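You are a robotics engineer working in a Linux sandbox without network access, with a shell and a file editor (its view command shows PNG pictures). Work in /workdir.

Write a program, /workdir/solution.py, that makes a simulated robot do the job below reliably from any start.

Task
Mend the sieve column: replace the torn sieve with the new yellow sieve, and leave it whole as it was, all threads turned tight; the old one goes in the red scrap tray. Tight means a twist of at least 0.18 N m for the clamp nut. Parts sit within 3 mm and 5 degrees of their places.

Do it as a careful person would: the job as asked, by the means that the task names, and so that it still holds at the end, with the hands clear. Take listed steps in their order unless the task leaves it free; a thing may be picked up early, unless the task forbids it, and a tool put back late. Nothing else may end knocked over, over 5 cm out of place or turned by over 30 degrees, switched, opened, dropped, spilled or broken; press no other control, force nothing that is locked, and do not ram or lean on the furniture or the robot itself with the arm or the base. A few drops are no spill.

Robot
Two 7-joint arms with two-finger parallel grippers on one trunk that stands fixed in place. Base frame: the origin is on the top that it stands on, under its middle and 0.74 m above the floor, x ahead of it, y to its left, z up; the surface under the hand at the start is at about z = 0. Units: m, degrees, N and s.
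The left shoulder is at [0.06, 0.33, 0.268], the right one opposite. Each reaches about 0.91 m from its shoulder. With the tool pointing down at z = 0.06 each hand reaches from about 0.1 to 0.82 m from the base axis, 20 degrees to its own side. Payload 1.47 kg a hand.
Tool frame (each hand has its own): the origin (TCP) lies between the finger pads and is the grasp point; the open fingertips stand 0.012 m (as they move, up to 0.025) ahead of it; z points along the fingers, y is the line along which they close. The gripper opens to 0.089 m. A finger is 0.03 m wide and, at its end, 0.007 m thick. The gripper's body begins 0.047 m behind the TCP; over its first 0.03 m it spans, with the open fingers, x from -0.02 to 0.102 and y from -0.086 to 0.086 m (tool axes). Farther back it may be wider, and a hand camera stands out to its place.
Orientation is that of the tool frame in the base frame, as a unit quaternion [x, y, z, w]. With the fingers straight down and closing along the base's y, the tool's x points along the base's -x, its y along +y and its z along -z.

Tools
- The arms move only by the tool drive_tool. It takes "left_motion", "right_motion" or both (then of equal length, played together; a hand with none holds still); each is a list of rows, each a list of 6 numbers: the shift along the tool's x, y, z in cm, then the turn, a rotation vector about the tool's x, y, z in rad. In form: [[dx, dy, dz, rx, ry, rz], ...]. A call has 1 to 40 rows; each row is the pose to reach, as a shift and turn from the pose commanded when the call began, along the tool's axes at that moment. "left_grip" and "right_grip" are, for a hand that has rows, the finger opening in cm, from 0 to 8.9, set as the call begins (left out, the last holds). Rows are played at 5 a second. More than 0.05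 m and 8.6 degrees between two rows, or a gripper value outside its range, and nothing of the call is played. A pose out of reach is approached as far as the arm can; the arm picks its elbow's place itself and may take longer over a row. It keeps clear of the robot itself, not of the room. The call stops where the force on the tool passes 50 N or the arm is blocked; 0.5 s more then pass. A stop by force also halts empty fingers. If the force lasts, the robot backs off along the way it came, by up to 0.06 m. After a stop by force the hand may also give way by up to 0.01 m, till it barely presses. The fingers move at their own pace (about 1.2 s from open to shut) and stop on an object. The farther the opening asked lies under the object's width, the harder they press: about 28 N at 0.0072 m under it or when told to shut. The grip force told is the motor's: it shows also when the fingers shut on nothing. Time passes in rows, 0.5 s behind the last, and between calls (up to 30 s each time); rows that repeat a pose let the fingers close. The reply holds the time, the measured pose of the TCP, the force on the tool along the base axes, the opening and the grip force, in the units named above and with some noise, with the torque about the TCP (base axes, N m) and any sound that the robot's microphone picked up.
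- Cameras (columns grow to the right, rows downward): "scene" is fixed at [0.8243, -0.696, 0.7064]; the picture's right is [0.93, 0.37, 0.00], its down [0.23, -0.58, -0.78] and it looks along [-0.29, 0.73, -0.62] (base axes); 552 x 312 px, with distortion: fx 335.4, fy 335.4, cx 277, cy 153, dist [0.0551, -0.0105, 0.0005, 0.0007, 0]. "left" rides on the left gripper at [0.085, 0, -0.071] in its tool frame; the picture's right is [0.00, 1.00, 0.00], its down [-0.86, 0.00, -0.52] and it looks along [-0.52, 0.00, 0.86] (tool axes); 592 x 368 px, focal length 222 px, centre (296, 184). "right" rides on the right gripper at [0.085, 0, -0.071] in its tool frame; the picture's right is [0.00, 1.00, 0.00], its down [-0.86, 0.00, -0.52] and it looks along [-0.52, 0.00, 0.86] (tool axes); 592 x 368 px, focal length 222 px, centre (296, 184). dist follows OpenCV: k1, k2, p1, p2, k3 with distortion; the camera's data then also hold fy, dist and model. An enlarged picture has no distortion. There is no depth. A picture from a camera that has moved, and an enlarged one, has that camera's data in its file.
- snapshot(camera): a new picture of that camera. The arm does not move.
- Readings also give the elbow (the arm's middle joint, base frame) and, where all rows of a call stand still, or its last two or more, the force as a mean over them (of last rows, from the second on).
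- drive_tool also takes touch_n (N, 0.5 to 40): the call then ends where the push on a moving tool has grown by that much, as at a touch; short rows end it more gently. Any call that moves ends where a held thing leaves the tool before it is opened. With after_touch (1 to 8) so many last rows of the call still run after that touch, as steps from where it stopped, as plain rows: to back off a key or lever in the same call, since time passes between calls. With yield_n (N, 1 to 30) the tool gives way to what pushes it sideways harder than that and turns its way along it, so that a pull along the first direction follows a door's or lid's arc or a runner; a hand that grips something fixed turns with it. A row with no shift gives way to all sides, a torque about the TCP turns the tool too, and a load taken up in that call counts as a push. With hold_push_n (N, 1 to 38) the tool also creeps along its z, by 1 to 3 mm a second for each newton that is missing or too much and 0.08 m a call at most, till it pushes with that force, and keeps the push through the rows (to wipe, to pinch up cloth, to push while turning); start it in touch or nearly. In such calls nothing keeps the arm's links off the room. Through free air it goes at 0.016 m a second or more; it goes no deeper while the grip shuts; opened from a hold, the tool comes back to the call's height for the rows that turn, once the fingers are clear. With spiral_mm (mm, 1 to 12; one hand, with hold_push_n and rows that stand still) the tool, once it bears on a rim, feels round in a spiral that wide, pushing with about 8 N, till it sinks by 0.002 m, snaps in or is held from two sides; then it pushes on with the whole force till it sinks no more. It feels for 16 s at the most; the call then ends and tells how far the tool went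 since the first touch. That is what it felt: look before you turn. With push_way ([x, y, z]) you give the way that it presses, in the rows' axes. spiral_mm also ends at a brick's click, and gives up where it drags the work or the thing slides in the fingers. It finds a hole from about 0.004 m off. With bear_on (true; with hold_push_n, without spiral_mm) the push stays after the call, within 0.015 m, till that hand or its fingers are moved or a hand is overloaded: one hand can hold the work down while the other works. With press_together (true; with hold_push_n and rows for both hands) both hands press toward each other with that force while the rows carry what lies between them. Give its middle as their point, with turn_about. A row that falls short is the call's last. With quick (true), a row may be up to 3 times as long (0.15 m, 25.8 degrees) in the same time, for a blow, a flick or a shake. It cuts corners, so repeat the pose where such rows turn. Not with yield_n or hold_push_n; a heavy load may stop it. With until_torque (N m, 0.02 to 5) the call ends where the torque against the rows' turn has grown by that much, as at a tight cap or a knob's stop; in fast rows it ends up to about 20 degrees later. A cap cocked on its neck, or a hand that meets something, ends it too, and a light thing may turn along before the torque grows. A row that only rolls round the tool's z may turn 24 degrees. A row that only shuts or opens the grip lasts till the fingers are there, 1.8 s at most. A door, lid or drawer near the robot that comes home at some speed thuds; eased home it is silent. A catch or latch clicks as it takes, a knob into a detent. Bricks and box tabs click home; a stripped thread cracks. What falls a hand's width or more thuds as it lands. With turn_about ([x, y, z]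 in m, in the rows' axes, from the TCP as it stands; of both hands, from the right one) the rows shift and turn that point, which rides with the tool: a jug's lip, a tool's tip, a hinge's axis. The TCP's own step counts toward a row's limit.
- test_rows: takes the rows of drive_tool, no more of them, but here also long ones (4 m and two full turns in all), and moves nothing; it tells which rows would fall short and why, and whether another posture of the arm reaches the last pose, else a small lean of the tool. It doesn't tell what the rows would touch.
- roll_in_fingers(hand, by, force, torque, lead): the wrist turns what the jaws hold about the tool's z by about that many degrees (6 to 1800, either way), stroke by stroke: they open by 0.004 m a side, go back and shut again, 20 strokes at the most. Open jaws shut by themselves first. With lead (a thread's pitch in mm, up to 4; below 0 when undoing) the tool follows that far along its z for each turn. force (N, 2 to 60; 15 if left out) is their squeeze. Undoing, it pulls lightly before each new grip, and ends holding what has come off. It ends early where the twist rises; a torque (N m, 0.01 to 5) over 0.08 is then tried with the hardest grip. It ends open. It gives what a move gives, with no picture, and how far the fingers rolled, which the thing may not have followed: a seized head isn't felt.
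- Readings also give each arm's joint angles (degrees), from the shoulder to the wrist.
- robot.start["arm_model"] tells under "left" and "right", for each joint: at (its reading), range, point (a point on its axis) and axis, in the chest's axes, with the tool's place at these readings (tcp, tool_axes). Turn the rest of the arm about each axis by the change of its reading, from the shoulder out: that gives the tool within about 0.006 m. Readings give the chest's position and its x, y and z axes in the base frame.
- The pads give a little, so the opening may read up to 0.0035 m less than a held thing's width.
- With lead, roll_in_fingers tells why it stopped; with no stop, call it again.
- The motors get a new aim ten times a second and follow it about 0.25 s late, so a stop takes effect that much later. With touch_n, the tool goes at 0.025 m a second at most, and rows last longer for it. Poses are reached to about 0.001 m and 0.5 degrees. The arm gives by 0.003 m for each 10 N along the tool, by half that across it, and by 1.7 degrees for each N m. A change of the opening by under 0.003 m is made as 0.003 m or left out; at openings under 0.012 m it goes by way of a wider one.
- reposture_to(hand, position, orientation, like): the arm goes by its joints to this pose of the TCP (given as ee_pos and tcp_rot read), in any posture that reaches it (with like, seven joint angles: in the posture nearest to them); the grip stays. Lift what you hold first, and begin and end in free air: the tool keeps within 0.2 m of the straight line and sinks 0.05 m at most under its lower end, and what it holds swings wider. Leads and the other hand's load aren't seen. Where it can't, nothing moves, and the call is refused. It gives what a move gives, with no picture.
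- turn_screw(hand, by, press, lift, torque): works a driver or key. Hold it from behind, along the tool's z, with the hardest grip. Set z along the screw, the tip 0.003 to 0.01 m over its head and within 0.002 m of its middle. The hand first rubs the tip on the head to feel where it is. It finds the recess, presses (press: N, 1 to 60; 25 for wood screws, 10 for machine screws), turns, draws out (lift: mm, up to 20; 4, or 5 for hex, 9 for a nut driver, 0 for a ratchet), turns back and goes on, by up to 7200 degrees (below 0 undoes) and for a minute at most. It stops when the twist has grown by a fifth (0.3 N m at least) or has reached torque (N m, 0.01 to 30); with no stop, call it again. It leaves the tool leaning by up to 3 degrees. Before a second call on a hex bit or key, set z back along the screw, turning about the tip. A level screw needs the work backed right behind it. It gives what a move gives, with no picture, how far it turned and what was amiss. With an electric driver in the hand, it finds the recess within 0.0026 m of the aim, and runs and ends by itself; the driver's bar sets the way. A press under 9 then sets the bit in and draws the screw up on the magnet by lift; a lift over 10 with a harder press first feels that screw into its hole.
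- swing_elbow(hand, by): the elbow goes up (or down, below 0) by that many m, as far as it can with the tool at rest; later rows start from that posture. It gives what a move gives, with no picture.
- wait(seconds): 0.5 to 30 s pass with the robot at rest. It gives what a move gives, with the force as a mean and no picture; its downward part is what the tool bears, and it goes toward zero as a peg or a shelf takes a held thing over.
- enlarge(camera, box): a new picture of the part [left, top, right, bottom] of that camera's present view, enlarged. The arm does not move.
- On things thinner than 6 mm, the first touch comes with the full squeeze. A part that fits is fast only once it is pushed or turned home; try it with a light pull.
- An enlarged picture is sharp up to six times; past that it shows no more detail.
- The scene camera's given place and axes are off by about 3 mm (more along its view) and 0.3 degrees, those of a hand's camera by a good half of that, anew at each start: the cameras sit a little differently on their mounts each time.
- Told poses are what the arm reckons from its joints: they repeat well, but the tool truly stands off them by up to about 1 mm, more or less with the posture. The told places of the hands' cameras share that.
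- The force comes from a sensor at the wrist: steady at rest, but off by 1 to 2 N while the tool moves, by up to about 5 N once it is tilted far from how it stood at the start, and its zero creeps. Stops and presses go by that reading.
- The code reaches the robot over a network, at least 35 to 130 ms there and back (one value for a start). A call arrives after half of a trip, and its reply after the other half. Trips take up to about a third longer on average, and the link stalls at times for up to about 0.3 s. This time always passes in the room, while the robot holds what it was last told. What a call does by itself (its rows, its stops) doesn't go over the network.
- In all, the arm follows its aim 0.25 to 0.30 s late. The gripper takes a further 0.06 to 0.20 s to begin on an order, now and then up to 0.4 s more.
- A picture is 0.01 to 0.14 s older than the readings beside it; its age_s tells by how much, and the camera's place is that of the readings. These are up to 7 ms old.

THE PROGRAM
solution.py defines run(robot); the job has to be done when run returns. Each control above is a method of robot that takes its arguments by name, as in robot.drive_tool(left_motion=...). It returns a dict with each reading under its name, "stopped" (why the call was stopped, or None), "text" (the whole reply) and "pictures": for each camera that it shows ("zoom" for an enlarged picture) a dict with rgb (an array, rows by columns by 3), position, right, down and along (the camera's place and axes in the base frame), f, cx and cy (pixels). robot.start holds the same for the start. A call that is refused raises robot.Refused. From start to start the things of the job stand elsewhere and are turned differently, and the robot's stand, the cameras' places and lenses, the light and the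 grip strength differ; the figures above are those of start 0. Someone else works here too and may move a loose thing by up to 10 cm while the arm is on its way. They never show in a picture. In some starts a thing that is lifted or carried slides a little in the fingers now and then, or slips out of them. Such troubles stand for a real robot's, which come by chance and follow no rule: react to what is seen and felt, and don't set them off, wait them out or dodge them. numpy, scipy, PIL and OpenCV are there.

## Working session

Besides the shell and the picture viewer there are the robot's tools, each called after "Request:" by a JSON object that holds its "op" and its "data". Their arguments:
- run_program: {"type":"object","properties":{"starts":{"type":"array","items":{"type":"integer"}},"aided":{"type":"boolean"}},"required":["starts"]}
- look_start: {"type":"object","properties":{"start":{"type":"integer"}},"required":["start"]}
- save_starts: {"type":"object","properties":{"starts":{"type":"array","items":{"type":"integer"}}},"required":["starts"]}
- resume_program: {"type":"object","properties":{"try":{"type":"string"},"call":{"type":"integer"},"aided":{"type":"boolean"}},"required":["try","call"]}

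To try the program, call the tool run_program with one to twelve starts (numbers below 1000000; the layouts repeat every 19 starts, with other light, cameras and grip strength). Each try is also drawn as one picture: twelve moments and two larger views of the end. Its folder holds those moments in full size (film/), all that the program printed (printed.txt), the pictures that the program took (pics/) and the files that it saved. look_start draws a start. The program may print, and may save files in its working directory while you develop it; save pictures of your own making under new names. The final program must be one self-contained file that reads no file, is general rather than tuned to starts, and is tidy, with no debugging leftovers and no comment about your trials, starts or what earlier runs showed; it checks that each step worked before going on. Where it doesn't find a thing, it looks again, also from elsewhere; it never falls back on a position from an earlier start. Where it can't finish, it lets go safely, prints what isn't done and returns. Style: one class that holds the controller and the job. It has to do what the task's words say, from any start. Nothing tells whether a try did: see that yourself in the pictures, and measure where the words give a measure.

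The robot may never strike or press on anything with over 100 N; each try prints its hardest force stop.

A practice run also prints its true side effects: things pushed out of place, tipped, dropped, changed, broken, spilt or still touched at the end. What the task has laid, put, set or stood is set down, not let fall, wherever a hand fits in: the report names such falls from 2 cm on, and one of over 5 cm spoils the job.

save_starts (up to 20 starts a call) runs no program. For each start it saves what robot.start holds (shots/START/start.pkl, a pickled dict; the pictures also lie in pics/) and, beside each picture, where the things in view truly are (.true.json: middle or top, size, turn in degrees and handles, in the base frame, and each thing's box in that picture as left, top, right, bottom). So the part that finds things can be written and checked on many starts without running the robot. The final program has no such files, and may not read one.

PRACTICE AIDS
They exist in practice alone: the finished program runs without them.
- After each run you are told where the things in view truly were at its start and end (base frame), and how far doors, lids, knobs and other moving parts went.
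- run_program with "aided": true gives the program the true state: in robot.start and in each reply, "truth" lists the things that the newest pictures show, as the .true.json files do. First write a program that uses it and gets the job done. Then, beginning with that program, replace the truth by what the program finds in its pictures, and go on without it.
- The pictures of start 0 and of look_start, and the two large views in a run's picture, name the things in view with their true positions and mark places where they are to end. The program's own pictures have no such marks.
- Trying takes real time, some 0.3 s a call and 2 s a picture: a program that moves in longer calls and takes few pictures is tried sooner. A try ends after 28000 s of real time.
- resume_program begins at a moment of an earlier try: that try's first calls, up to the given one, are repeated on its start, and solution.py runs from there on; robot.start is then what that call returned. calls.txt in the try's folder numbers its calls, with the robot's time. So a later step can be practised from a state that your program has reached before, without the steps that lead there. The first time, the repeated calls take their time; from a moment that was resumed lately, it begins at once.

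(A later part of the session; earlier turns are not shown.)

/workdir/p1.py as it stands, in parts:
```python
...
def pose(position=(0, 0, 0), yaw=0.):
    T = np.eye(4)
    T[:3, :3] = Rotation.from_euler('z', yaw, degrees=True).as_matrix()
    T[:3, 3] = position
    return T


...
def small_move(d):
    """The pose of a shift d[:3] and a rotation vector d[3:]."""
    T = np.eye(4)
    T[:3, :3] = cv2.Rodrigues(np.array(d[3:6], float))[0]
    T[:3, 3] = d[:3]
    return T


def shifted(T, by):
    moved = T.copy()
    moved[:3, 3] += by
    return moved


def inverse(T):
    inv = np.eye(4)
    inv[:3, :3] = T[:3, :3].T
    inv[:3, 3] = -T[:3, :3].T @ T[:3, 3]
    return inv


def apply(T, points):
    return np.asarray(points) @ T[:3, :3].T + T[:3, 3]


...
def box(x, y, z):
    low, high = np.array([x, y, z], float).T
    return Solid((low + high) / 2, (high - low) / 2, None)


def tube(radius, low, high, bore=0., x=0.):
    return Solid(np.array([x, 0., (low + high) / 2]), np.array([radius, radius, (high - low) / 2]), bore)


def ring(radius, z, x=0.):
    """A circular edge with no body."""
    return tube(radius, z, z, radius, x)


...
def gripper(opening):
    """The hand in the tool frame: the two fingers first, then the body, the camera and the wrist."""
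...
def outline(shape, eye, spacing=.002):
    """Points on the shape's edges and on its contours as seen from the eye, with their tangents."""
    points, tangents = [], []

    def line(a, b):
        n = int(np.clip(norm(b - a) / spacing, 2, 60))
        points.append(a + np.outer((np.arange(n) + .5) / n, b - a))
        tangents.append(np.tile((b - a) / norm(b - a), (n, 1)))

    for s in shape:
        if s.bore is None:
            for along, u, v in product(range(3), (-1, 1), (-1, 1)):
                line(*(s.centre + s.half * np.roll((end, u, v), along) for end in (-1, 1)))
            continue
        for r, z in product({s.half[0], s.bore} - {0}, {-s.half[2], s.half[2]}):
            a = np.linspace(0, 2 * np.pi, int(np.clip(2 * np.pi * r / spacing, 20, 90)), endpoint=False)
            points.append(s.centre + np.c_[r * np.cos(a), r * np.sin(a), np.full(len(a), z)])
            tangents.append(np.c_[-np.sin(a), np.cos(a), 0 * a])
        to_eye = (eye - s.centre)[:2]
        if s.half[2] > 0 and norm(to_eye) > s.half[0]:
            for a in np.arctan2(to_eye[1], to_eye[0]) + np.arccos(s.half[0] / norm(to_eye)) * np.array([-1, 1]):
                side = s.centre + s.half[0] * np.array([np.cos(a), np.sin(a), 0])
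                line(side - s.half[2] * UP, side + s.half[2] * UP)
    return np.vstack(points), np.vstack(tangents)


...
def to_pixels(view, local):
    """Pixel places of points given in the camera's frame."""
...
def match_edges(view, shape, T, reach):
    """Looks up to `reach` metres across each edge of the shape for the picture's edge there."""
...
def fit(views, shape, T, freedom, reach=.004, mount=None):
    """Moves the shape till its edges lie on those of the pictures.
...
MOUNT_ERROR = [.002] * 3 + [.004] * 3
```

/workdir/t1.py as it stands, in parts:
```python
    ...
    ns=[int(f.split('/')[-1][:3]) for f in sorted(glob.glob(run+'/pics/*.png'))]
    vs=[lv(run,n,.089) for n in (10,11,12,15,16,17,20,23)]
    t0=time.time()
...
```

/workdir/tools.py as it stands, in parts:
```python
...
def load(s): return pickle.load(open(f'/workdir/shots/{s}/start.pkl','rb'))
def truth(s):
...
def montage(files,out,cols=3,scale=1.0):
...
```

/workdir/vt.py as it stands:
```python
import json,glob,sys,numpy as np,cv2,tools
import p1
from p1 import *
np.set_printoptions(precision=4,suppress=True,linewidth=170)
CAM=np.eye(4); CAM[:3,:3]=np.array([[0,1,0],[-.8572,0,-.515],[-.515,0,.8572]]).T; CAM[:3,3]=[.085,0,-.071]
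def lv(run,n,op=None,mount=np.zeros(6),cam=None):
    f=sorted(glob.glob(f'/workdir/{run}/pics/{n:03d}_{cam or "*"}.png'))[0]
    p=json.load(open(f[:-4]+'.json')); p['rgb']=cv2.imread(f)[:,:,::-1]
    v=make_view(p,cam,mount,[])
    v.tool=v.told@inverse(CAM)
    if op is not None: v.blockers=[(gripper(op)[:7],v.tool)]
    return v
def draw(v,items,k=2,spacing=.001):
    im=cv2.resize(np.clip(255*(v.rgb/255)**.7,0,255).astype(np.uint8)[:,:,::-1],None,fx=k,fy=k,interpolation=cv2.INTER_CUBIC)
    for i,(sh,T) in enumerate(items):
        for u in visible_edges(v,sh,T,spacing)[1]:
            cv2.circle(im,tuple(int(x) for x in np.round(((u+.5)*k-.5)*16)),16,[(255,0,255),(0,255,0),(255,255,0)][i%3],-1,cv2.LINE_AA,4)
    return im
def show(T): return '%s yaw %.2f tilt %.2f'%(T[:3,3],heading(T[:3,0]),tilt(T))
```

View /workdir/v/m1.png

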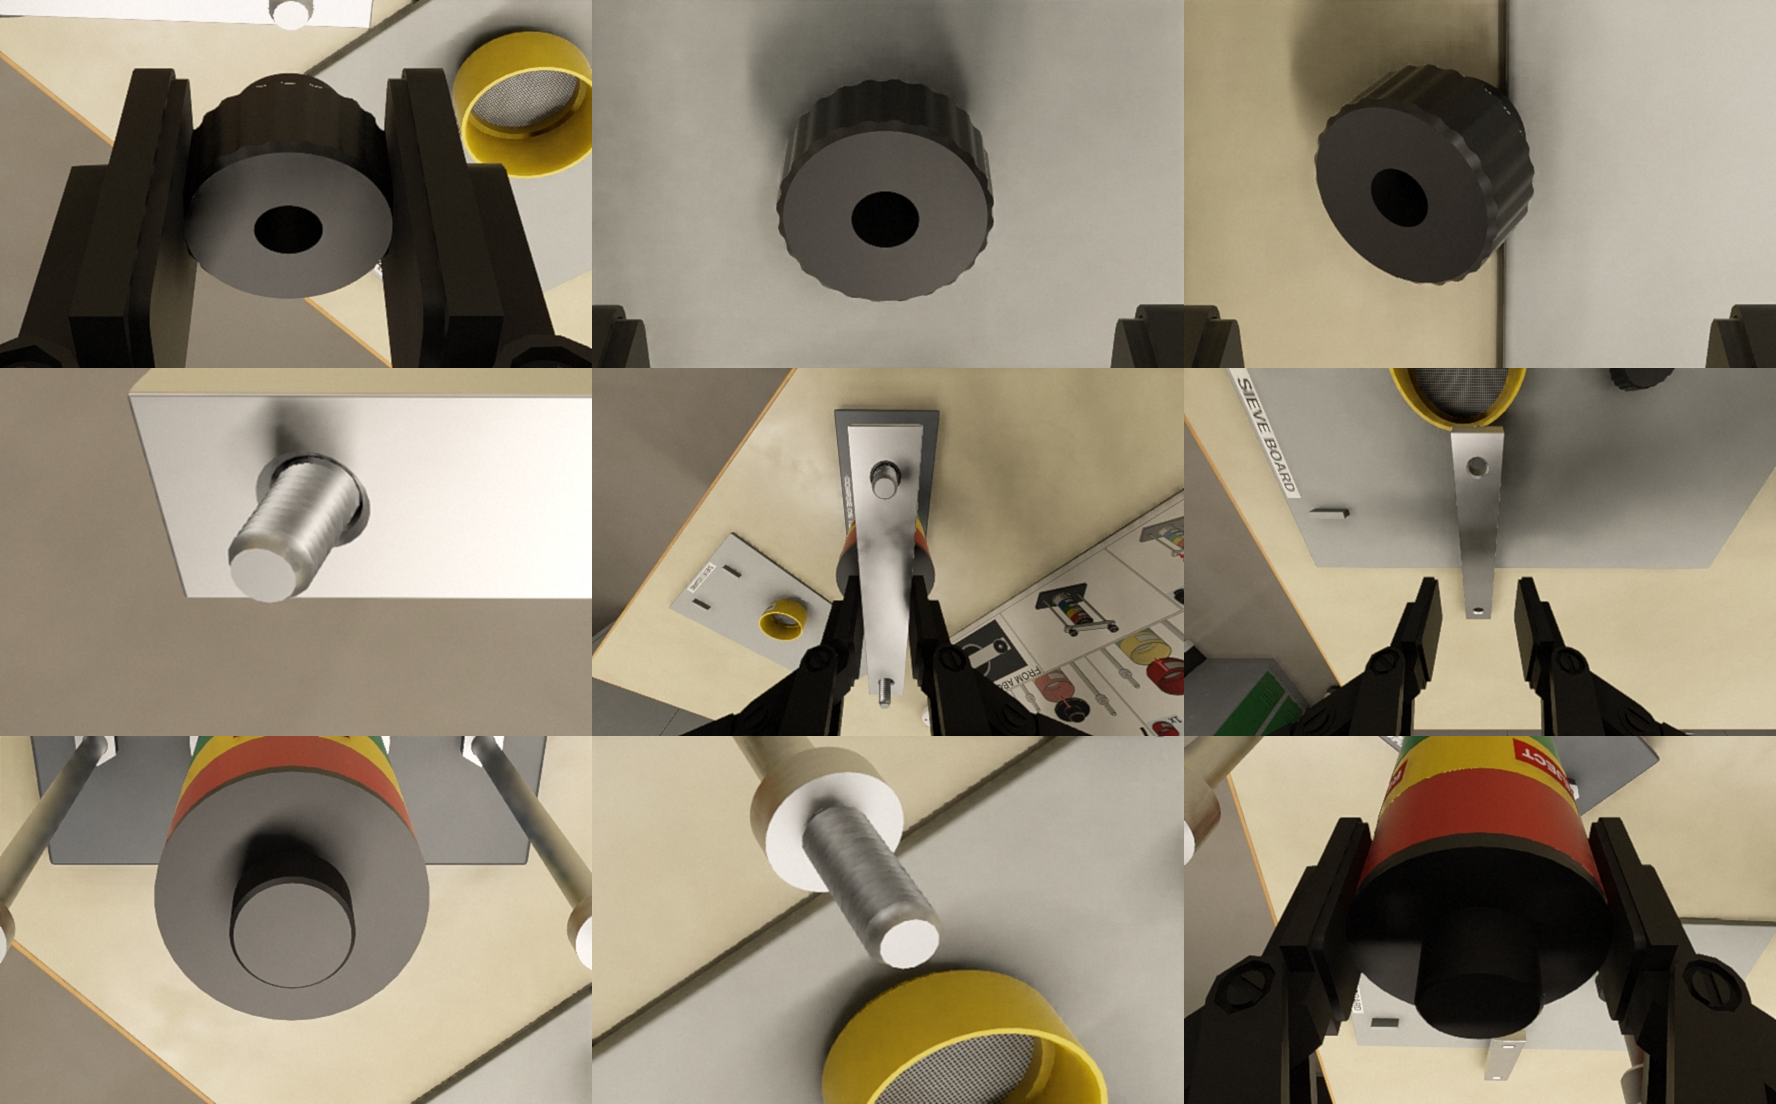

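```bash
cd /workdir && cat >> vt.py <<'EOF'
def nums(run):
    return [(int(f.split('/')[-1][:3]),f.split('_')[-1][:-4]) for f in sorted(glob.glob(f'/workdir/{run}/pics/*.png'))]
def handpics(run): return [n for n,k in nums(run) if k!='scene' and n>1]
EOF
sed -i 's/for n in (10,11,12,15,16,17,20,23)\]/for n in handpics(run)[2:10]]/' t1.py && python t1.py
```

```text
19 [-0.35 -0.52  0.  ] 0.64 0.82 [-1.12  0.32 -0.15] [-0.05  0.19 -0.03] 1.0
20 [ 0.14 -0.38  0.  ] -0.45 0.79 [ 0.17  0.72 -0.87] [0.22 0.22 0.  ] 0.9
21 [ 0.05 -1.2   0.  ] 0.41 0.82 [-0.98 -0.08  1.  ] [ 0.09 -0.16  0.22] 0.9
22 [ 0.21 -0.56  0.  ] -0.37 0.76 [-1.91  2.08  2.66] [ 0.21  0.21 -0.01] 0.8
23 [0.07 1.86 0.  ] 0.85 0.72 [-1.11 -0.29 -2.75] [-0.1   0.44 -0.32] 0.9
24 [-0.05 -0.64  0.  ] -0.22 0.74 [-0.63  1.   -3.11] [-0.01  0.07  0.31] 0.9
25 [-0.34  0.82  0.  ] 0.11 0.85 [0.37 0.3  1.4 ] [ 0.03  0.19 -0.07] 0.9
26 [ 0.68 -0.22  0.  ] -0.08 0.87 [-0.47  1.91 -2.42] [ 0.05 -0.02  0.06] 0.9
27 [0.23 0.36 0.  ] -0.36 0.78 [ 0.09 -2.45 -4.66] [-0.07  0.1  -0.06] 0.9
28 [-0.03 -0.38  0.  ] -0.07 0.87 [ 0.94 -0.89 -0.07] [0.02 0.03 0.08] 0.9
29 [ 1.58 -0.08  0.  ] -0.24 0.84 [-1.46 -1.98  1.63] [0.06 0.07 0.07] 0.9
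30 [-1.36  0.16  0.  ] -0.25 0.83 [-3.08 -1.27 -0.9 ] [ 0.18  0.16 -0.02] 0.9
```

View /workdir/v/m1.png

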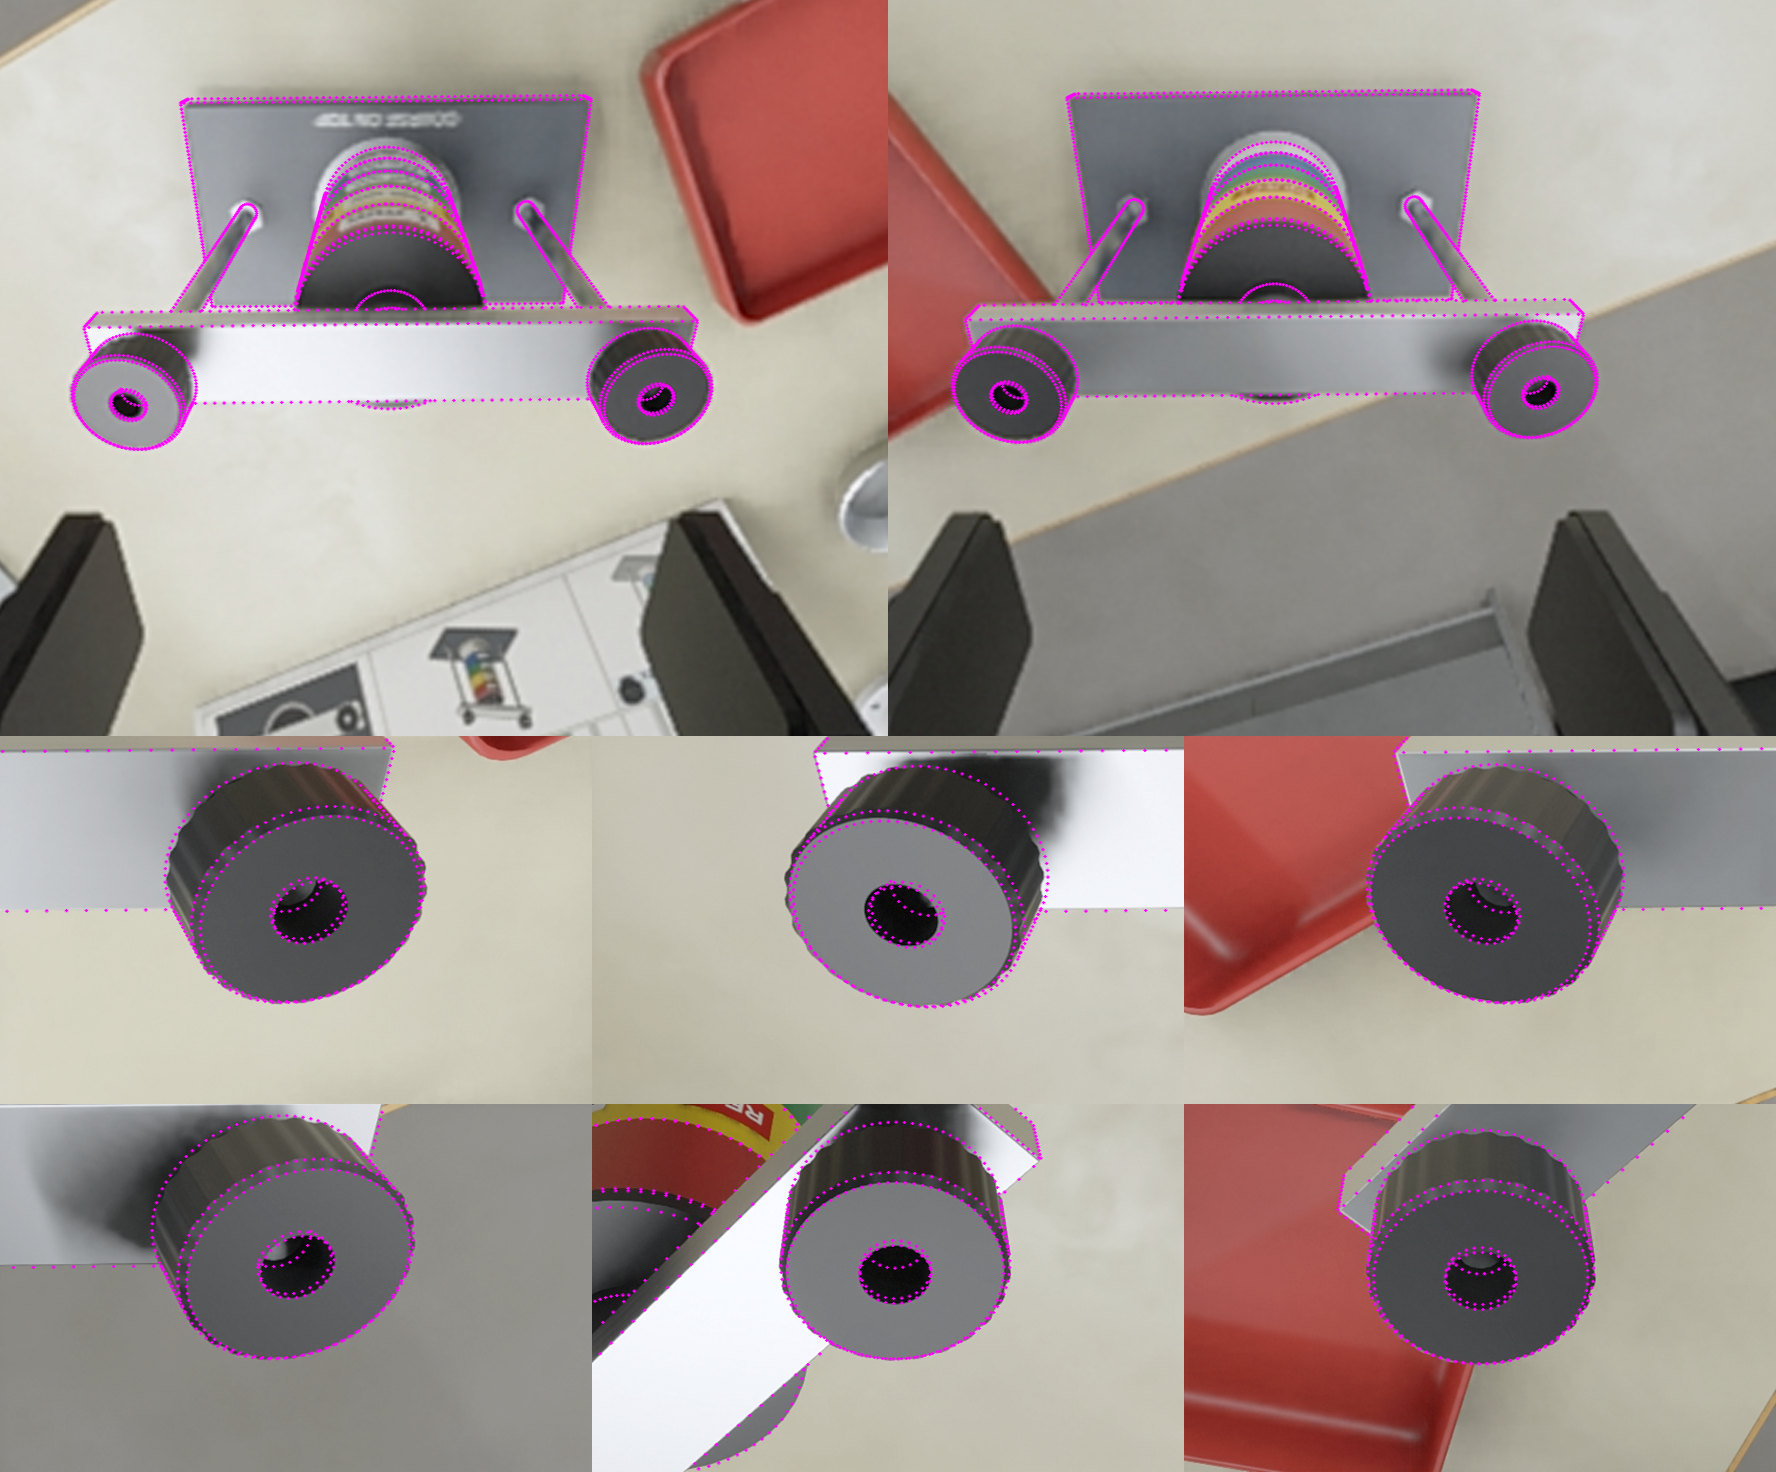

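```bash
cd /workdir && cat > dimfit.py <<'EOF'
from vt import *
from scipy.spatial import cKDTree
def dimfit(make,par,sets,iters=3,free=[.01,.01,0,0,0,.05],sig=.001):
    """sets: list of dict(views,T,mount or None)"""
    keys=list(par)
    for it in range(iters):
        sh=make(**par); A=np.diag([sig**-2]*len(keys)).astype(float); b=np.zeros(len(keys)); scs=[]
        for S in sets:
            fr=S.get('free',free)
            T,sc,m=fit(S['views'],sh,S['T'],fr,.003 if it==0 else .0015,S['mount']); S['T']=T; scs.append(sc)
            if S['mount'] is not None: S['mount']=m
            J=[];r=[];w=[]
            for v in S['views']:
                M=match_edges(v,sh,T,.0009)
                if not M: continue
                eye=apply(inverse(T),v.T[:3,3]); P0=outline(sh,eye)[0]; idx=cKDTree(P0).query(M.points)[1]
                res=lambda P,T=T,C=v.T:((to_pixels(v,apply(inverse(C)@T,P))-M.found)*M.normals).sum(1)
                r0=res(M.points); cols=[]
                for k in keys:
                    P1=outline(make(**{**par,k:par[k]+1e-7}),eye)[0]
                    cols.append((res(P1[idx])-r0)/1e-7 if len(P1)==len(P0) else 0*r0)
                for i in range(6):
                    d=np.eye(6)[i]*1e-6
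                    cols.append((res(M.points,shifted(small_move(d)@shifted(T,-T[:3,3]),T[:3,3]))-r0)/1e-6)
                for i in range(6): cols.append((res(M.points,T,v.T@small_move(np.eye(6)[i]*1e-6))-r0)/1e-6)
                nz=np.hypot(.3,M.scale*.0002)
                J.append(np.array(cols).T/nz[:,None]); r.append(r0/nz); w.append(.2*M.strength/(1+(r0/nz)**2/2))
            J=np.vstack(J);r=np.concatenate(r);w=np.concatenate(w); n=len(keys)
            pri=np.r_[np.maximum(fr,1e-7),MOUNT_ERROR if S['mount'] is not None else [1e-7]*6]**-2.
            H=(J.T*w)@J; g=(J.T*w)@r; H[n:,n:]+=np.diag(pri)
            if S['mount'] is not None: g[-6:]+=S['mount']*pri[-6:]
            K=H[:n,n:]@np.linalg.inv(H[n:,n:]); A+=H[:n,:n]-K@H[n:,:n]; b+=g[:n]-K@g[n:]
        d=-np.linalg.solve(A,b)*1.3
        for k,x in zip(keys,d): par[k]+=x
        print(it,round(np.mean(scs),3),{k:round(float(x)*1e3,2) for k,x in par.items()})
    print('sd',np.round(np.sqrt(np.diag(np.linalg.inv(A)))*1e3,2))
    return par
EOF
cat > t2.py <<'EOF'
from dimfit import *
import pickle
def col(nr,nlo,nhi,nt,nb,rod,bl,bw,blo,bz,cr,cz,sr,rr,bx,by):
    NUT=[tube(nr,nlo,nhi),ring(nt,.021),ring(nb,.021),tube(.008,0,.008)]
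    C=[box((-bx,bx),(-by,by),(0,bz))]+[tube(rr,.02,.16,x=x) for x in(-rod,rod)]+[tube(sr,z,z+.024) for z in(.02,.044,.068,.092,.116)]+[tube(cr,.14,cz),tube(.012,.145,.158),box((-bl,bl),(-bw,bw),(blo,.169))]
    for x in(-rod,rod): C+=[s._replace(centre=s.centre+[x,0,.169]) for s in NUT]
    return C
sets=[]
for s in range(19,31):
    t=tools.truth(s-19)['sieve clamp']; run=f'runs/011_start{s}'
    sets.append(dict(views=[lv(run,n,.089) for n in handpics(run)[2:10]],T=pose([*t['centre'][:2],0],t['yaw']),mount=np.zeros(6)))
dimfit(col,dict(nr=.0138,nlo=.008,nhi=.02,nt=.013,nb=.0043,rod=.066,bl=.082,bw=.012,blo=.159,bz=.014,cr=.0295,cz=.145,sr=.03,rr=.004,bx=.09,by=.048),sets,5)
print(np.mean([S['mount'] for S in sets],0)*1e3,np.std([S['mount'] for S in sets],0)*1e3)
mounts={}
for s,S in zip(range(19,31),sets):
    k=[k for n,k in nums(f'runs/011_start{s}') if n==handpics(f'runs/011_start{s}')[2]][0]; mounts[s]=(k,S['mount'],S['T'])
pickle.dump(mounts,open('mounts.pkl','wb')); print({s:m[0] for s,m in mounts.items()})
SIEVE=[tube(.03,.006,.03,.028),tube(.0275,0,.006,.025)]
ims=[]
for s in [s for s in mounts if mounts[s][0]=='left'][:2]:
    run=f'runs/011_start{s}'; t=tools.truth(s-19)['yellow sieve']
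    vs=[lv(run,n,.085,mounts[s][1]) for n in handpics(run)[10:16]]
    T,sc,_=fit(vs,SIEVE,pose([*t['centre'][:2],.006]),[.01,.01,.002,0,0,0]); print(s,show(T),t['centre'],sc)
    ims+=[draw(vs[i],[(SIEVE,T)],2,.003)[:,200:-200] for i in(1,5)]
tools.montage(ims,'v/m1.png',2)
EOF
python t2.py
```

```text
0 0.826 {'nr': 13.75, 'nlo': 8.0, 'nhi': 19.94, 'nt': 13.08, 'nb': 4.23, 'rod': 66.05, 'bl': 81.82, 'bw': 11.91, 'blo': 159.0, 'bz': 12.13, 'cr': 29.68, 'cz': 143.97, 'sr': 29.95, 'rr': 3.51, 'bx': 89.94, 'by': 47.92}
1 0.858 {'nr': 13.78, 'nlo': 2.7, 'nhi': 25.24, 'nt': 13.09, 'nb': 4.22, 'rod': 66.05, 'bl': 81.77, 'bw': 11.88, 'blo': 159.0, 'bz': 11.07, 'cr': 29.77, 'cz': 143.64, 'sr': 29.94, 'rr': 3.39, 'bx': 90.25, 'by': 48.0}
2 0.754 {'nr': 13.74, 'nlo': 2.7, 'nhi': 24.72, 'nt': 13.09, 'nb': 4.22, 'rod': 66.13, 'bl': 81.83, 'bw': 11.87, 'blo': 159.0, 'bz': 10.08, 'cr': 29.81, 'cz': 143.65, 'sr': 29.95, 'rr': 3.37, 'bx': 90.61, 'by': 48.18}
3 0.761 {'nr': 13.72, 'nlo': 2.77, 'nhi': 23.97, 'nt': 13.09, 'nb': 4.22, 'rod': 66.17, 'bl': 81.87, 'bw': 11.88, 'blo': 159.0, 'bz': 9.46, 'cr': 29.84, 'cz': 143.67, 'sr': 29.96, 'rr': 3.36, 'bx': 90.82, 'by': 48.3}
4 0.77 {'nr': 13.69, 'nlo': 2.77, 'nhi': 23.07, 'nt': 13.09, 'nb': 4.22, 'rod': 66.19, 'bl': 81.89, 'bw': 11.88, 'blo': 159.0, 'bz': 9.1, 'cr': 29.84, 'cz': 143.67, 'sr': 29.97, 'rr': 3.36, 'bx': 90.95, 'by': 48.37}
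sd [0.01 0.   0.08 1.   1.   0.02 0.03 0.01 1.   0.16 0.02 0.07 0.01 0.02 0.05 0.03]
[-0.7362  0.5553 -1.1644  3.2012  1.9285  0.2387] [1.0874 1.2613 2.0256 0.96   2.2075 2.6059]
{19: 'right', 20: 'left', 21: 'right', 22: 'left', 23: 'right', 24: 'right', 25: 'right', 26: 'left', 27: 'right', 28: 'right', 29: 'right', 30: 'right'}
20 [0.5083 0.3237 0.0069] yaw 0.00 tilt 0.00 [0.508, 0.324, 0.021] 0.7750726563534597
22 [0.485  0.3572 0.0074] yaw 0.00 tilt 0.00 [0.485, 0.357, 0.021] 0.7639989232201467
```

```bash
cd /workdir && sed -i 's/product({s.half\[0\], s.bore} - {0}, {-s.half\[2\], s.half\[2\]})/product(sorted({s.half[0], s.bore} - {0}), sorted({-s.half[2], s.half[2]}))/' p1.py && sed -i 's/nlo=.008,nhi=.02,/nlo=.0079,nhi=.0201,/; s/bz=.014,cr=.0295,cz=.145,sr=.03,rr=.004/bz=.0121,cr=.0297,cz=.1439,sr=.03,rr=.0035/' t2.py && python t2.py && python - <<'EOF'
from vt import *
import pickle
m=pickle.load(open('mounts.pkl','rb'))
ims=[cv2.imread('v/m1.png')]
a=[cv2.resize(cv2.imread(f'runs/011_start{s}/pics/001_zoom.png')[130:,130:444],None,fx=2.5,fy=2.5,interpolation=cv2.INTER_CUBIC) for s in(19,26)]
cv2.imwrite('v/m1.png',np.vstack([ims[0][:736],np.hstack(a)[:,:1568]]))
EOF
```

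```text
0 0.85 {'nr': 13.79, 'nlo': 8.88, 'nhi': 20.0, 'nt': 13.08, 'nb': 4.23, 'rod': 66.04, 'bl': 81.83, 'bw': 11.9, 'blo': 159.0, 'bz': 10.91, 'cr': 29.78, 'cz': 143.63, 'sr': 29.96, 'rr': 3.39, 'bx': 90.31, 'by': 48.06}
1 0.864 {'nr': 13.8, 'nlo': 9.02, 'nhi': 19.98, 'nt': 13.09, 'nb': 4.23, 'rod': 66.04, 'bl': 81.78, 'bw': 11.87, 'blo': 159.0, 'bz': 10.28, 'cr': 29.8, 'cz': 143.53, 'sr': 29.94, 'rr': 3.36, 'bx': 90.49, 'by': 48.13}
2 0.866 {'nr': 13.8, 'nlo': 9.06, 'nhi': 19.98, 'nt': 13.09, 'nb': 4.22, 'rod': 66.04, 'bl': 81.76, 'bw': 11.86, 'blo': 159.0, 'bz': 9.9, 'cr': 29.81, 'cz': 143.51, 'sr': 29.93, 'rr': 3.35, 'bx': 90.59, 'by': 48.18}
3 0.866 {'nr': 13.8, 'nlo': 9.07, 'nhi': 19.98, 'nt': 13.09, 'nb': 4.22, 'rod': 66.04, 'bl': 81.75, 'bw': 11.86, 'blo': 159.0, 'bz': 9.64, 'cr': 29.81, 'cz': 143.51, 'sr': 29.92, 'rr': 3.35, 'bx': 90.67, 'by': 48.22}
4 0.866 {'nr': 13.8, 'nlo': 9.07, 'nhi': 19.98, 'nt': 13.09, 'nb': 4.22, 'rod': 66.04, 'bl': 81.75, 'bw': 11.85, 'blo': 159.0, 'bz': 9.52, 'cr': 29.82, 'cz': 143.5, 'sr': 29.91, 'rr': 3.35, 'bx': 90.7, 'by': 48.24}
sd [0.01 0.04 0.02 0.01 0.01 0.01 0.03 0.01 1.   0.15 0.02 0.06 0.01 0.02 0.05 0.03]
[-0.7017  0.276  -0.6286  2.4768  1.7713  0.6443] [1.0302 1.2374 2.0834 1.1481 2.2933 2.7137]
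{19: 'right', 20: 'left', 21: 'right', 22: 'left', 23: 'right', 24: 'right', 25: 'right', 26: 'left', 27: 'right', 28: 'right', 29: 'right', 30: 'right'}
20 [0.5082 0.3237 0.0065] yaw 0.00 tilt 0.00 [0.508, 0.324, 0.021] 0.7922863775341225
22 [0.4849 0.3571 0.0069] yaw 0.00 tilt 0.00 [0.485, 0.357, 0.021] 0.7602078288742942
```

View /workdir/v/m1.png

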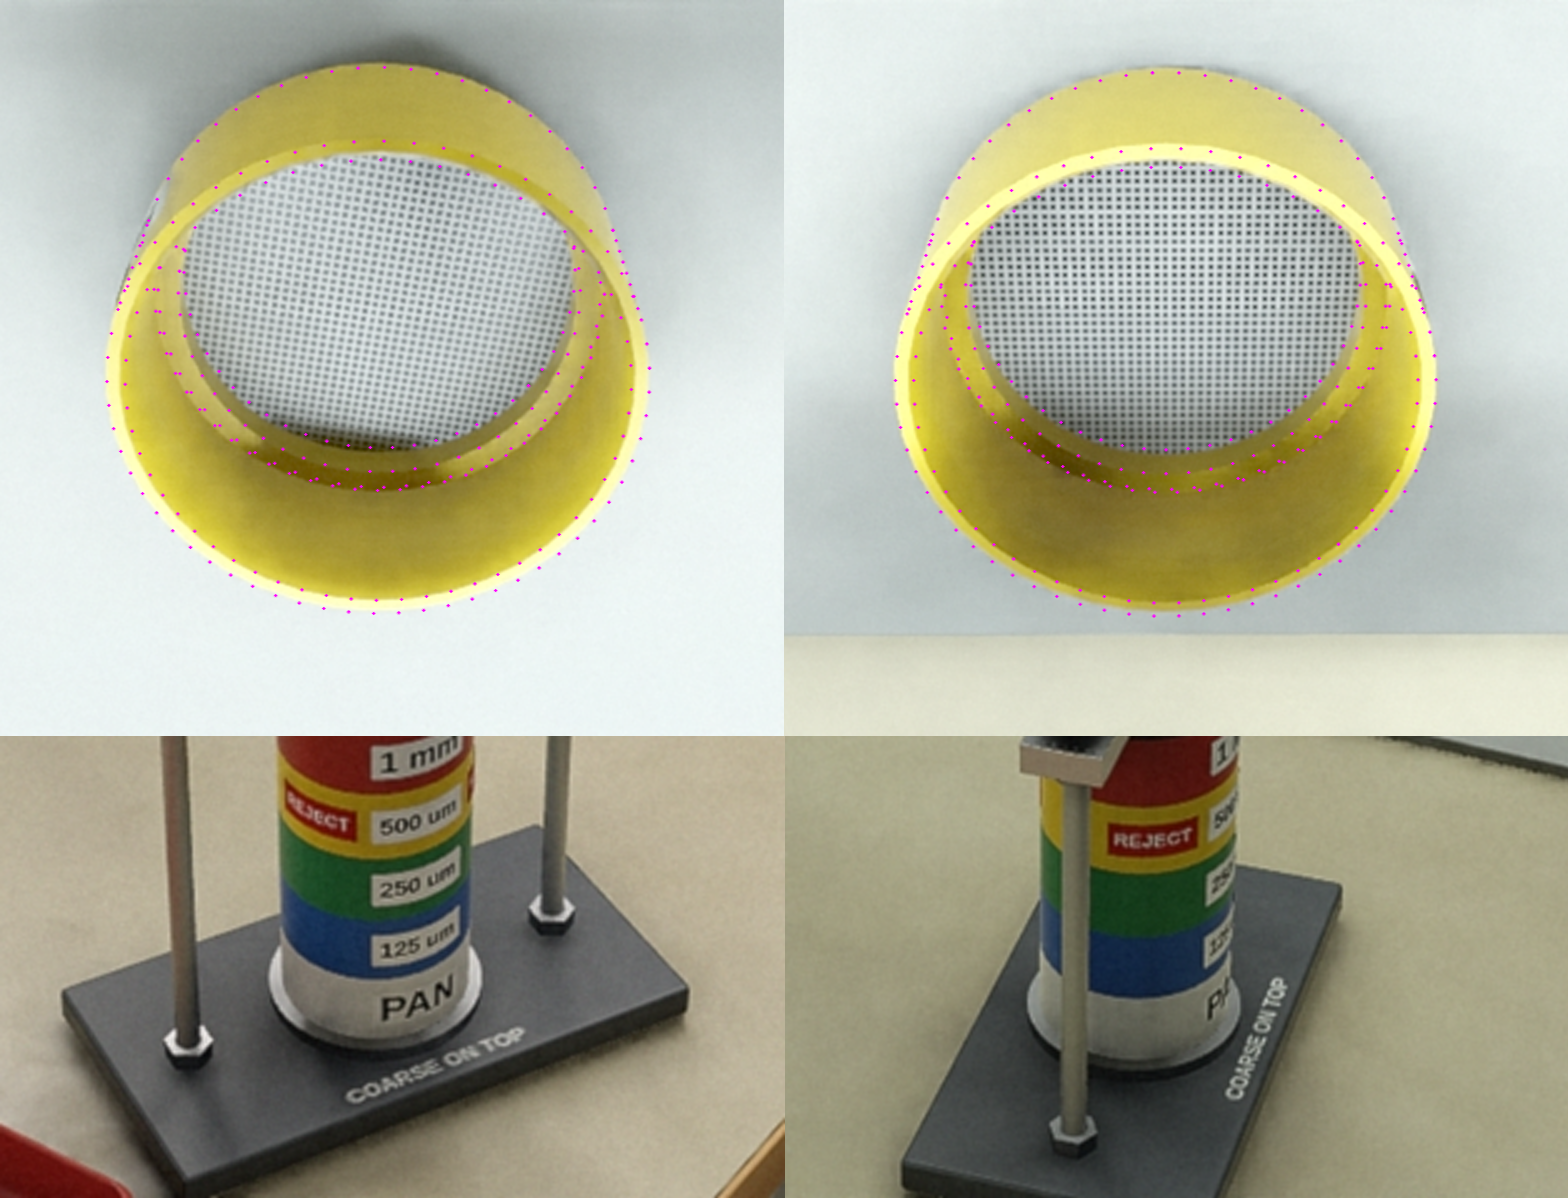

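```bash
cd /workdir && cat > t3.py <<'EOF'
from dimfit import *
import pickle
mounts=pickle.load(open('mounts.pkl','rb'))
def sv(ro,ri,lo,mr,mz): return [tube(ro,lo,.03,ri),tube(.0273,0,.0061,.0255)._replace(half=np.array([.0273,.0273,.003])) ,ring(mr,mz)]
def sv(ro,ri,lo,mr,mz): return [tube(ro,lo,.03,ri),ring(mr,mz)]
sets=[]
for s in range(19,31):
    if s==28: continue
    run=f'runs/011_start{s}'; t=tools.truth(s-19)['yellow sieve']
    sets.append(dict(views=[lv(run,n,.085) for n in handpics(run)[10:16]],T=pose([*t['centre'][:2],.006]),mount=np.zeros(6),free=[.01,.01,0,0,0,0]))
for S,s in zip(sets,[s for s in range(19,31) if s!=28]):
    if mounts[s][0]=='left':
        for v in S['views']: v.T=v.told@small_move(mounts[s][1])
        S['mount']=None; S['free']=[.01,.01,.0005,0,0,0]
dimfit(sv,dict(ro=.0299,ri=.0282,lo=.0061,mr=.0245,mz=.002),sets,6)
print(np.mean([S['mount'] for S in sets if S['mount'] is not None],0)*1e3)
print(nums('runs/006_start1')); print(nums('runs/003_start1')); print(nums('runs/004_start1'))
EOF
python t3.py; grep -v '^ *$' runs/006_start1/calls.txt | cut -c1-100 | sed -n '78,116p' | tr '\n' ';' | cut -c1-2500
```

```text
0 0.855 {'ro': 29.93, 'ri': 28.34, 'lo': 6.22, 'mr': 24.46, 'mz': 2.68}
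1 0.858 {'ro': 29.95, 'ri': 28.4, 'lo': 6.25, 'mr': 24.41, 'mz': 3.14}
2 0.855 {'ro': 29.95, 'ri': 28.42, 'lo': 6.26, 'mr': 24.38, 'mz': 3.38}
3 0.855 {'ro': 29.96, 'ri': 28.43, 'lo': 6.26, 'mr': 24.36, 'mz': 3.46}
4 0.856 {'ro': 29.96, 'ri': 28.43, 'lo': 6.25, 'mr': 24.36, 'mz': 3.49}
5 0.855 {'ro': 29.96, 'ri': 28.43, 'lo': 6.25, 'mr': 24.36, 'mz': 3.5}
sd [0.01 0.01 0.04 0.02 0.07]
[-0.1426 -0.2265  0.1381 -0.7398 -1.996  -1.08  ]
[(0, 'left'), (0, 'right'), (0, 'scene'), (32, 'zoom'), (33, 'zoom'), (41, 'zoom'), (72, 'zoom'), (73, 'zoom'), (80, 'zoom'), (83, 'zoom'), (84, 'zoom'), (89, 'left'), (91, 'zoom'), (92, 'zoom'), (93, 'scene'), (99, 'left'), (103, 'zoom'), (104, 'zoom'), (107, 'zoom'), (109, 'zoom'), (112, 'scene'), (113, 'zoom')]
[(0, 'left'), (0, 'right'), (0, 'scene'), (4, 'zoom'), (6, 'zoom'), (8, 'zoom'), (9, 'zoom'), (10, 'left'), (13, 'left'), (14, 'zoom'), (17, 'left'), (18, 'zoom'), (19, 'zoom'), (20, 'zoom'), (23, 'left'), (24, 'zoom')]
[(0, 'left'), (0, 'right'), (0, 'scene'), (5, 'zoom'), (7, 'zoom'), (8, 'zoom'), (11, 'zoom'), (14, 'zoom'), (17, 'zoom'), (20, 'zoom'), (23, 'zoom'), (26, 'zoom'), (29, 'zoom')]
78 215.4 s drive_tool;79 215.5 s enlarge;80 215.5 s enlarge;81 217.3 s drive_tool;82 221.3 s drive_tool;83 221.3 s enlarge;84 223.8 s drive_tool;85 223.8 s enlarge;86 226.0 s drive_tool;87 226.1 s snapshot;88 226.1 s enlarge;
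```

```bash
cd /workdir && cat > t4.py <<'EOF'
from vt import *
def down(p,yaw): return pose(p,yaw)@np.diag([-1.,1,-1,1])
ims=[]
for n,op,yaw in((4,.089,0),(6,.089,-37),(8,.06,53),(9,.028,53)):
    v=lv('runs/003_start1',n); ims.append(draw(v,[(gripper(op),down((.5,.3,.2),yaw))],1,.003))
for n in(107,113): ims.append(cv2.imread(f'runs/006_start1/pics/{n}_zoom.png'))
tools.montage(ims,'v/m1.png',3)
EOF
python t4.py; grep -n "zoom\|move" runs/003_start1/solution.py | tail -22 | cut -c1-150
```

```text
23:    def move(s,h,p=None,R=None,step=.04,ang=8,grip=None,hold=0,tag='',**k):
34:        s.show(h,tag or 'move')
39:    def zoom(s,cam,P,half):
53:    r=c.move('right',[.35,-.25,.36],down(-90)); print(r.keys(), r['pictures'].keys())
54:    r=c.move(h,[.5,.3,.2],down(0))
55:    c.zoom('scene',[.5,.3,.27],.11)
56:    r=c.move(h,[.5,.3,.2],down(-37),grip=.06)
57:    c.zoom('scene',[.5,.3,.27],.11)
58:    r=c.move(h,[.5,.3,.2],down(53),grip=.028)
59:    c.zoom('scene',[.5,.3,.27],.11)
60:    c.zoom('scene',[.5,.3,.2],.04)
62:    r=c.move(h,[.508,.324,.08],down(0),grip=.089)
64:    c.zoom(h,[.508,.324,.02],.04)
65:    r=c.move(h,[.5,.3,.28],down(0))
66:    r=c.move(h,[col[0],col[1],.26],down(48))
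68:    c.zoom(h,[col[0],col[1],.16],.06)
69:    for n in nuts: c.zoom(h,n,.02)
70:    r=c.move(h,[n[0],n[1],.23],down(48))
72:    c.zoom(h,n,.02)
```

View /workdir/v/m1.png

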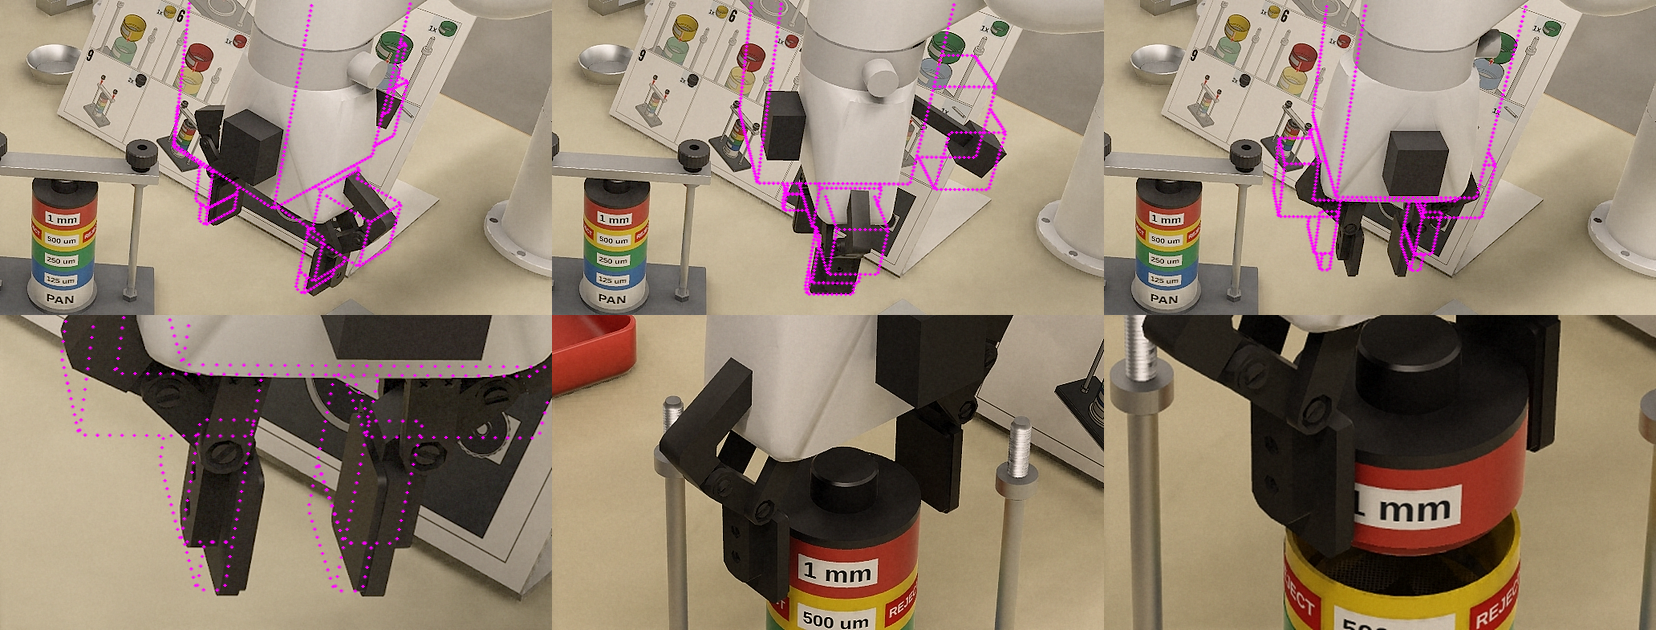

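```bash
cd /workdir && cat > t5.py <<'EOF'
from dimfit import *
import pickle
def c1(tr,tz,cr,clo,kr,kt,kz,thr,bar=False,hr=.0055):
    C=[box((-.09,.09),(-.048,.048),(0,.010))]+[tube(.03,z,z+.024) for z in(.02,.044,.068,.092,.116)]+[tube(.0298,.14,.1435),tube(kr,.1435,kz),ring(kt,.158)]
    for x in(-.066,.066): C+=[tube(.0034,.02,clo,x=x),tube(cr,clo,.159,x=x),tube(thr,.1591,tz,x=x),ring(tr,.183,x)]
    if bar: C+=[box((-.0818,.0818),(-.0119,.0119),(.159,.169)),ring(hr,.169,-.066),ring(hr,.169,.066)]
    return C
t=tools.truth(1)['sieve clamp']; T=pose([*t['centre'][:2],0],t['yaw'])
vb=[lv('runs/006_start1',n,.042) for n in(83,84)]+[lv('runs/006_start1',89,.024)]
va=[lv('runs/006_start1',n,.08) for n in(103,104)]
par=dict(tr=.0028,tz=.1818,cr=.008,clo=.1531,kr=.012,kt=.0113,kz=.1572,thr=.0039)
S=[dict(views=vb,T=T,mount=np.zeros(6))]
p2=dimfit(lambda **k:c1(**{**par,**k},bar=True),dict(tr=.0028,tz=.1818,thr=.0039,hr=.0057),S,5); print(S[0]['mount'],show(S[0]['T']))
S2=[dict(views=va,T=S[0]['T'],mount=S[0]['mount'])]
p1_=dimfit(c1,par,S2,6); print(S2[0]['mount'],show(S2[0]['T']))
tools.montage([draw(v,[(c1(**{**par,**p2},bar=True),S[0]['T'])],1,.002) for v in vb]+[draw(v,[(c1(**p1_),S2[0]['T'])],1,.002) for v in va]+['runs/006_start1/pics/099_left.png'],'v/m1.png',3)
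EOF
python t5.py
```

```text
0 0.881 {'tr': 3.02, 'tz': 181.6, 'thr': 3.92, 'hr': 5.59}
1 0.881 {'tr': 3.03, 'tz': 181.42, 'thr': 3.95, 'hr': 5.59}
2 0.878 {'tr': 3.03, 'tz': 181.3, 'thr': 3.97, 'hr': 5.59}
3 0.881 {'tr': 3.03, 'tz': 181.19, 'thr': 3.98, 'hr': 5.59}
4 0.876 {'tr': 3.03, 'tz': 181.12, 'thr': 3.99, 'hr': 5.59}
sd [0.07 0.17 0.05 0.08]
[ 0.0011 -0.0009  0.0034 -0.0044  0.0004 -0.0003] [0.5348 0.0979 0.    ] yaw 137.66 tilt 0.00
0 0.818 {'tr': 3.05, 'tz': 181.77, 'cr': 8.06, 'clo': 152.21, 'kr': 12.01, 'kt': 12.07, 'kz': 157.8, 'thr': 3.93}
1 0.861 {'tr': 3.03, 'tz': 181.59, 'cr': 8.05, 'clo': 152.05, 'kr': 12.0, 'kt': 12.03, 'kz': 157.75, 'thr': 3.97}
2 0.859 {'tr': 3.03, 'tz': 181.51, 'cr': 8.05, 'clo': 152.04, 'kr': 11.99, 'kt': 12.04, 'kz': 157.76, 'thr': 3.97}
3 0.861 {'tr': 3.03, 'tz': 181.43, 'cr': 8.05, 'clo': 152.03, 'kr': 11.99, 'kt': 12.03, 'kz': 157.76, 'thr': 3.97}
4 0.861 {'tr': 3.03, 'tz': 181.38, 'cr': 8.05, 'clo': 152.02, 'kr': 11.99, 'kt': 12.05, 'kz': 157.75, 'thr': 3.97}
5 0.865 {'tr': 3.03, 'tz': 181.34, 'cr': 8.05, 'clo': 152.03, 'kr': 11.99, 'kt': 12.02, 'kz': 157.76, 'thr': 3.98}
sd [0.12 0.3  0.07 0.34 0.07 0.09 0.24 0.07]
[-0.0001 -0.002   0.0032  0.0018  0.0015  0.0008] [0.534  0.0954 0.    ] yaw 137.53 tilt 0.00
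```

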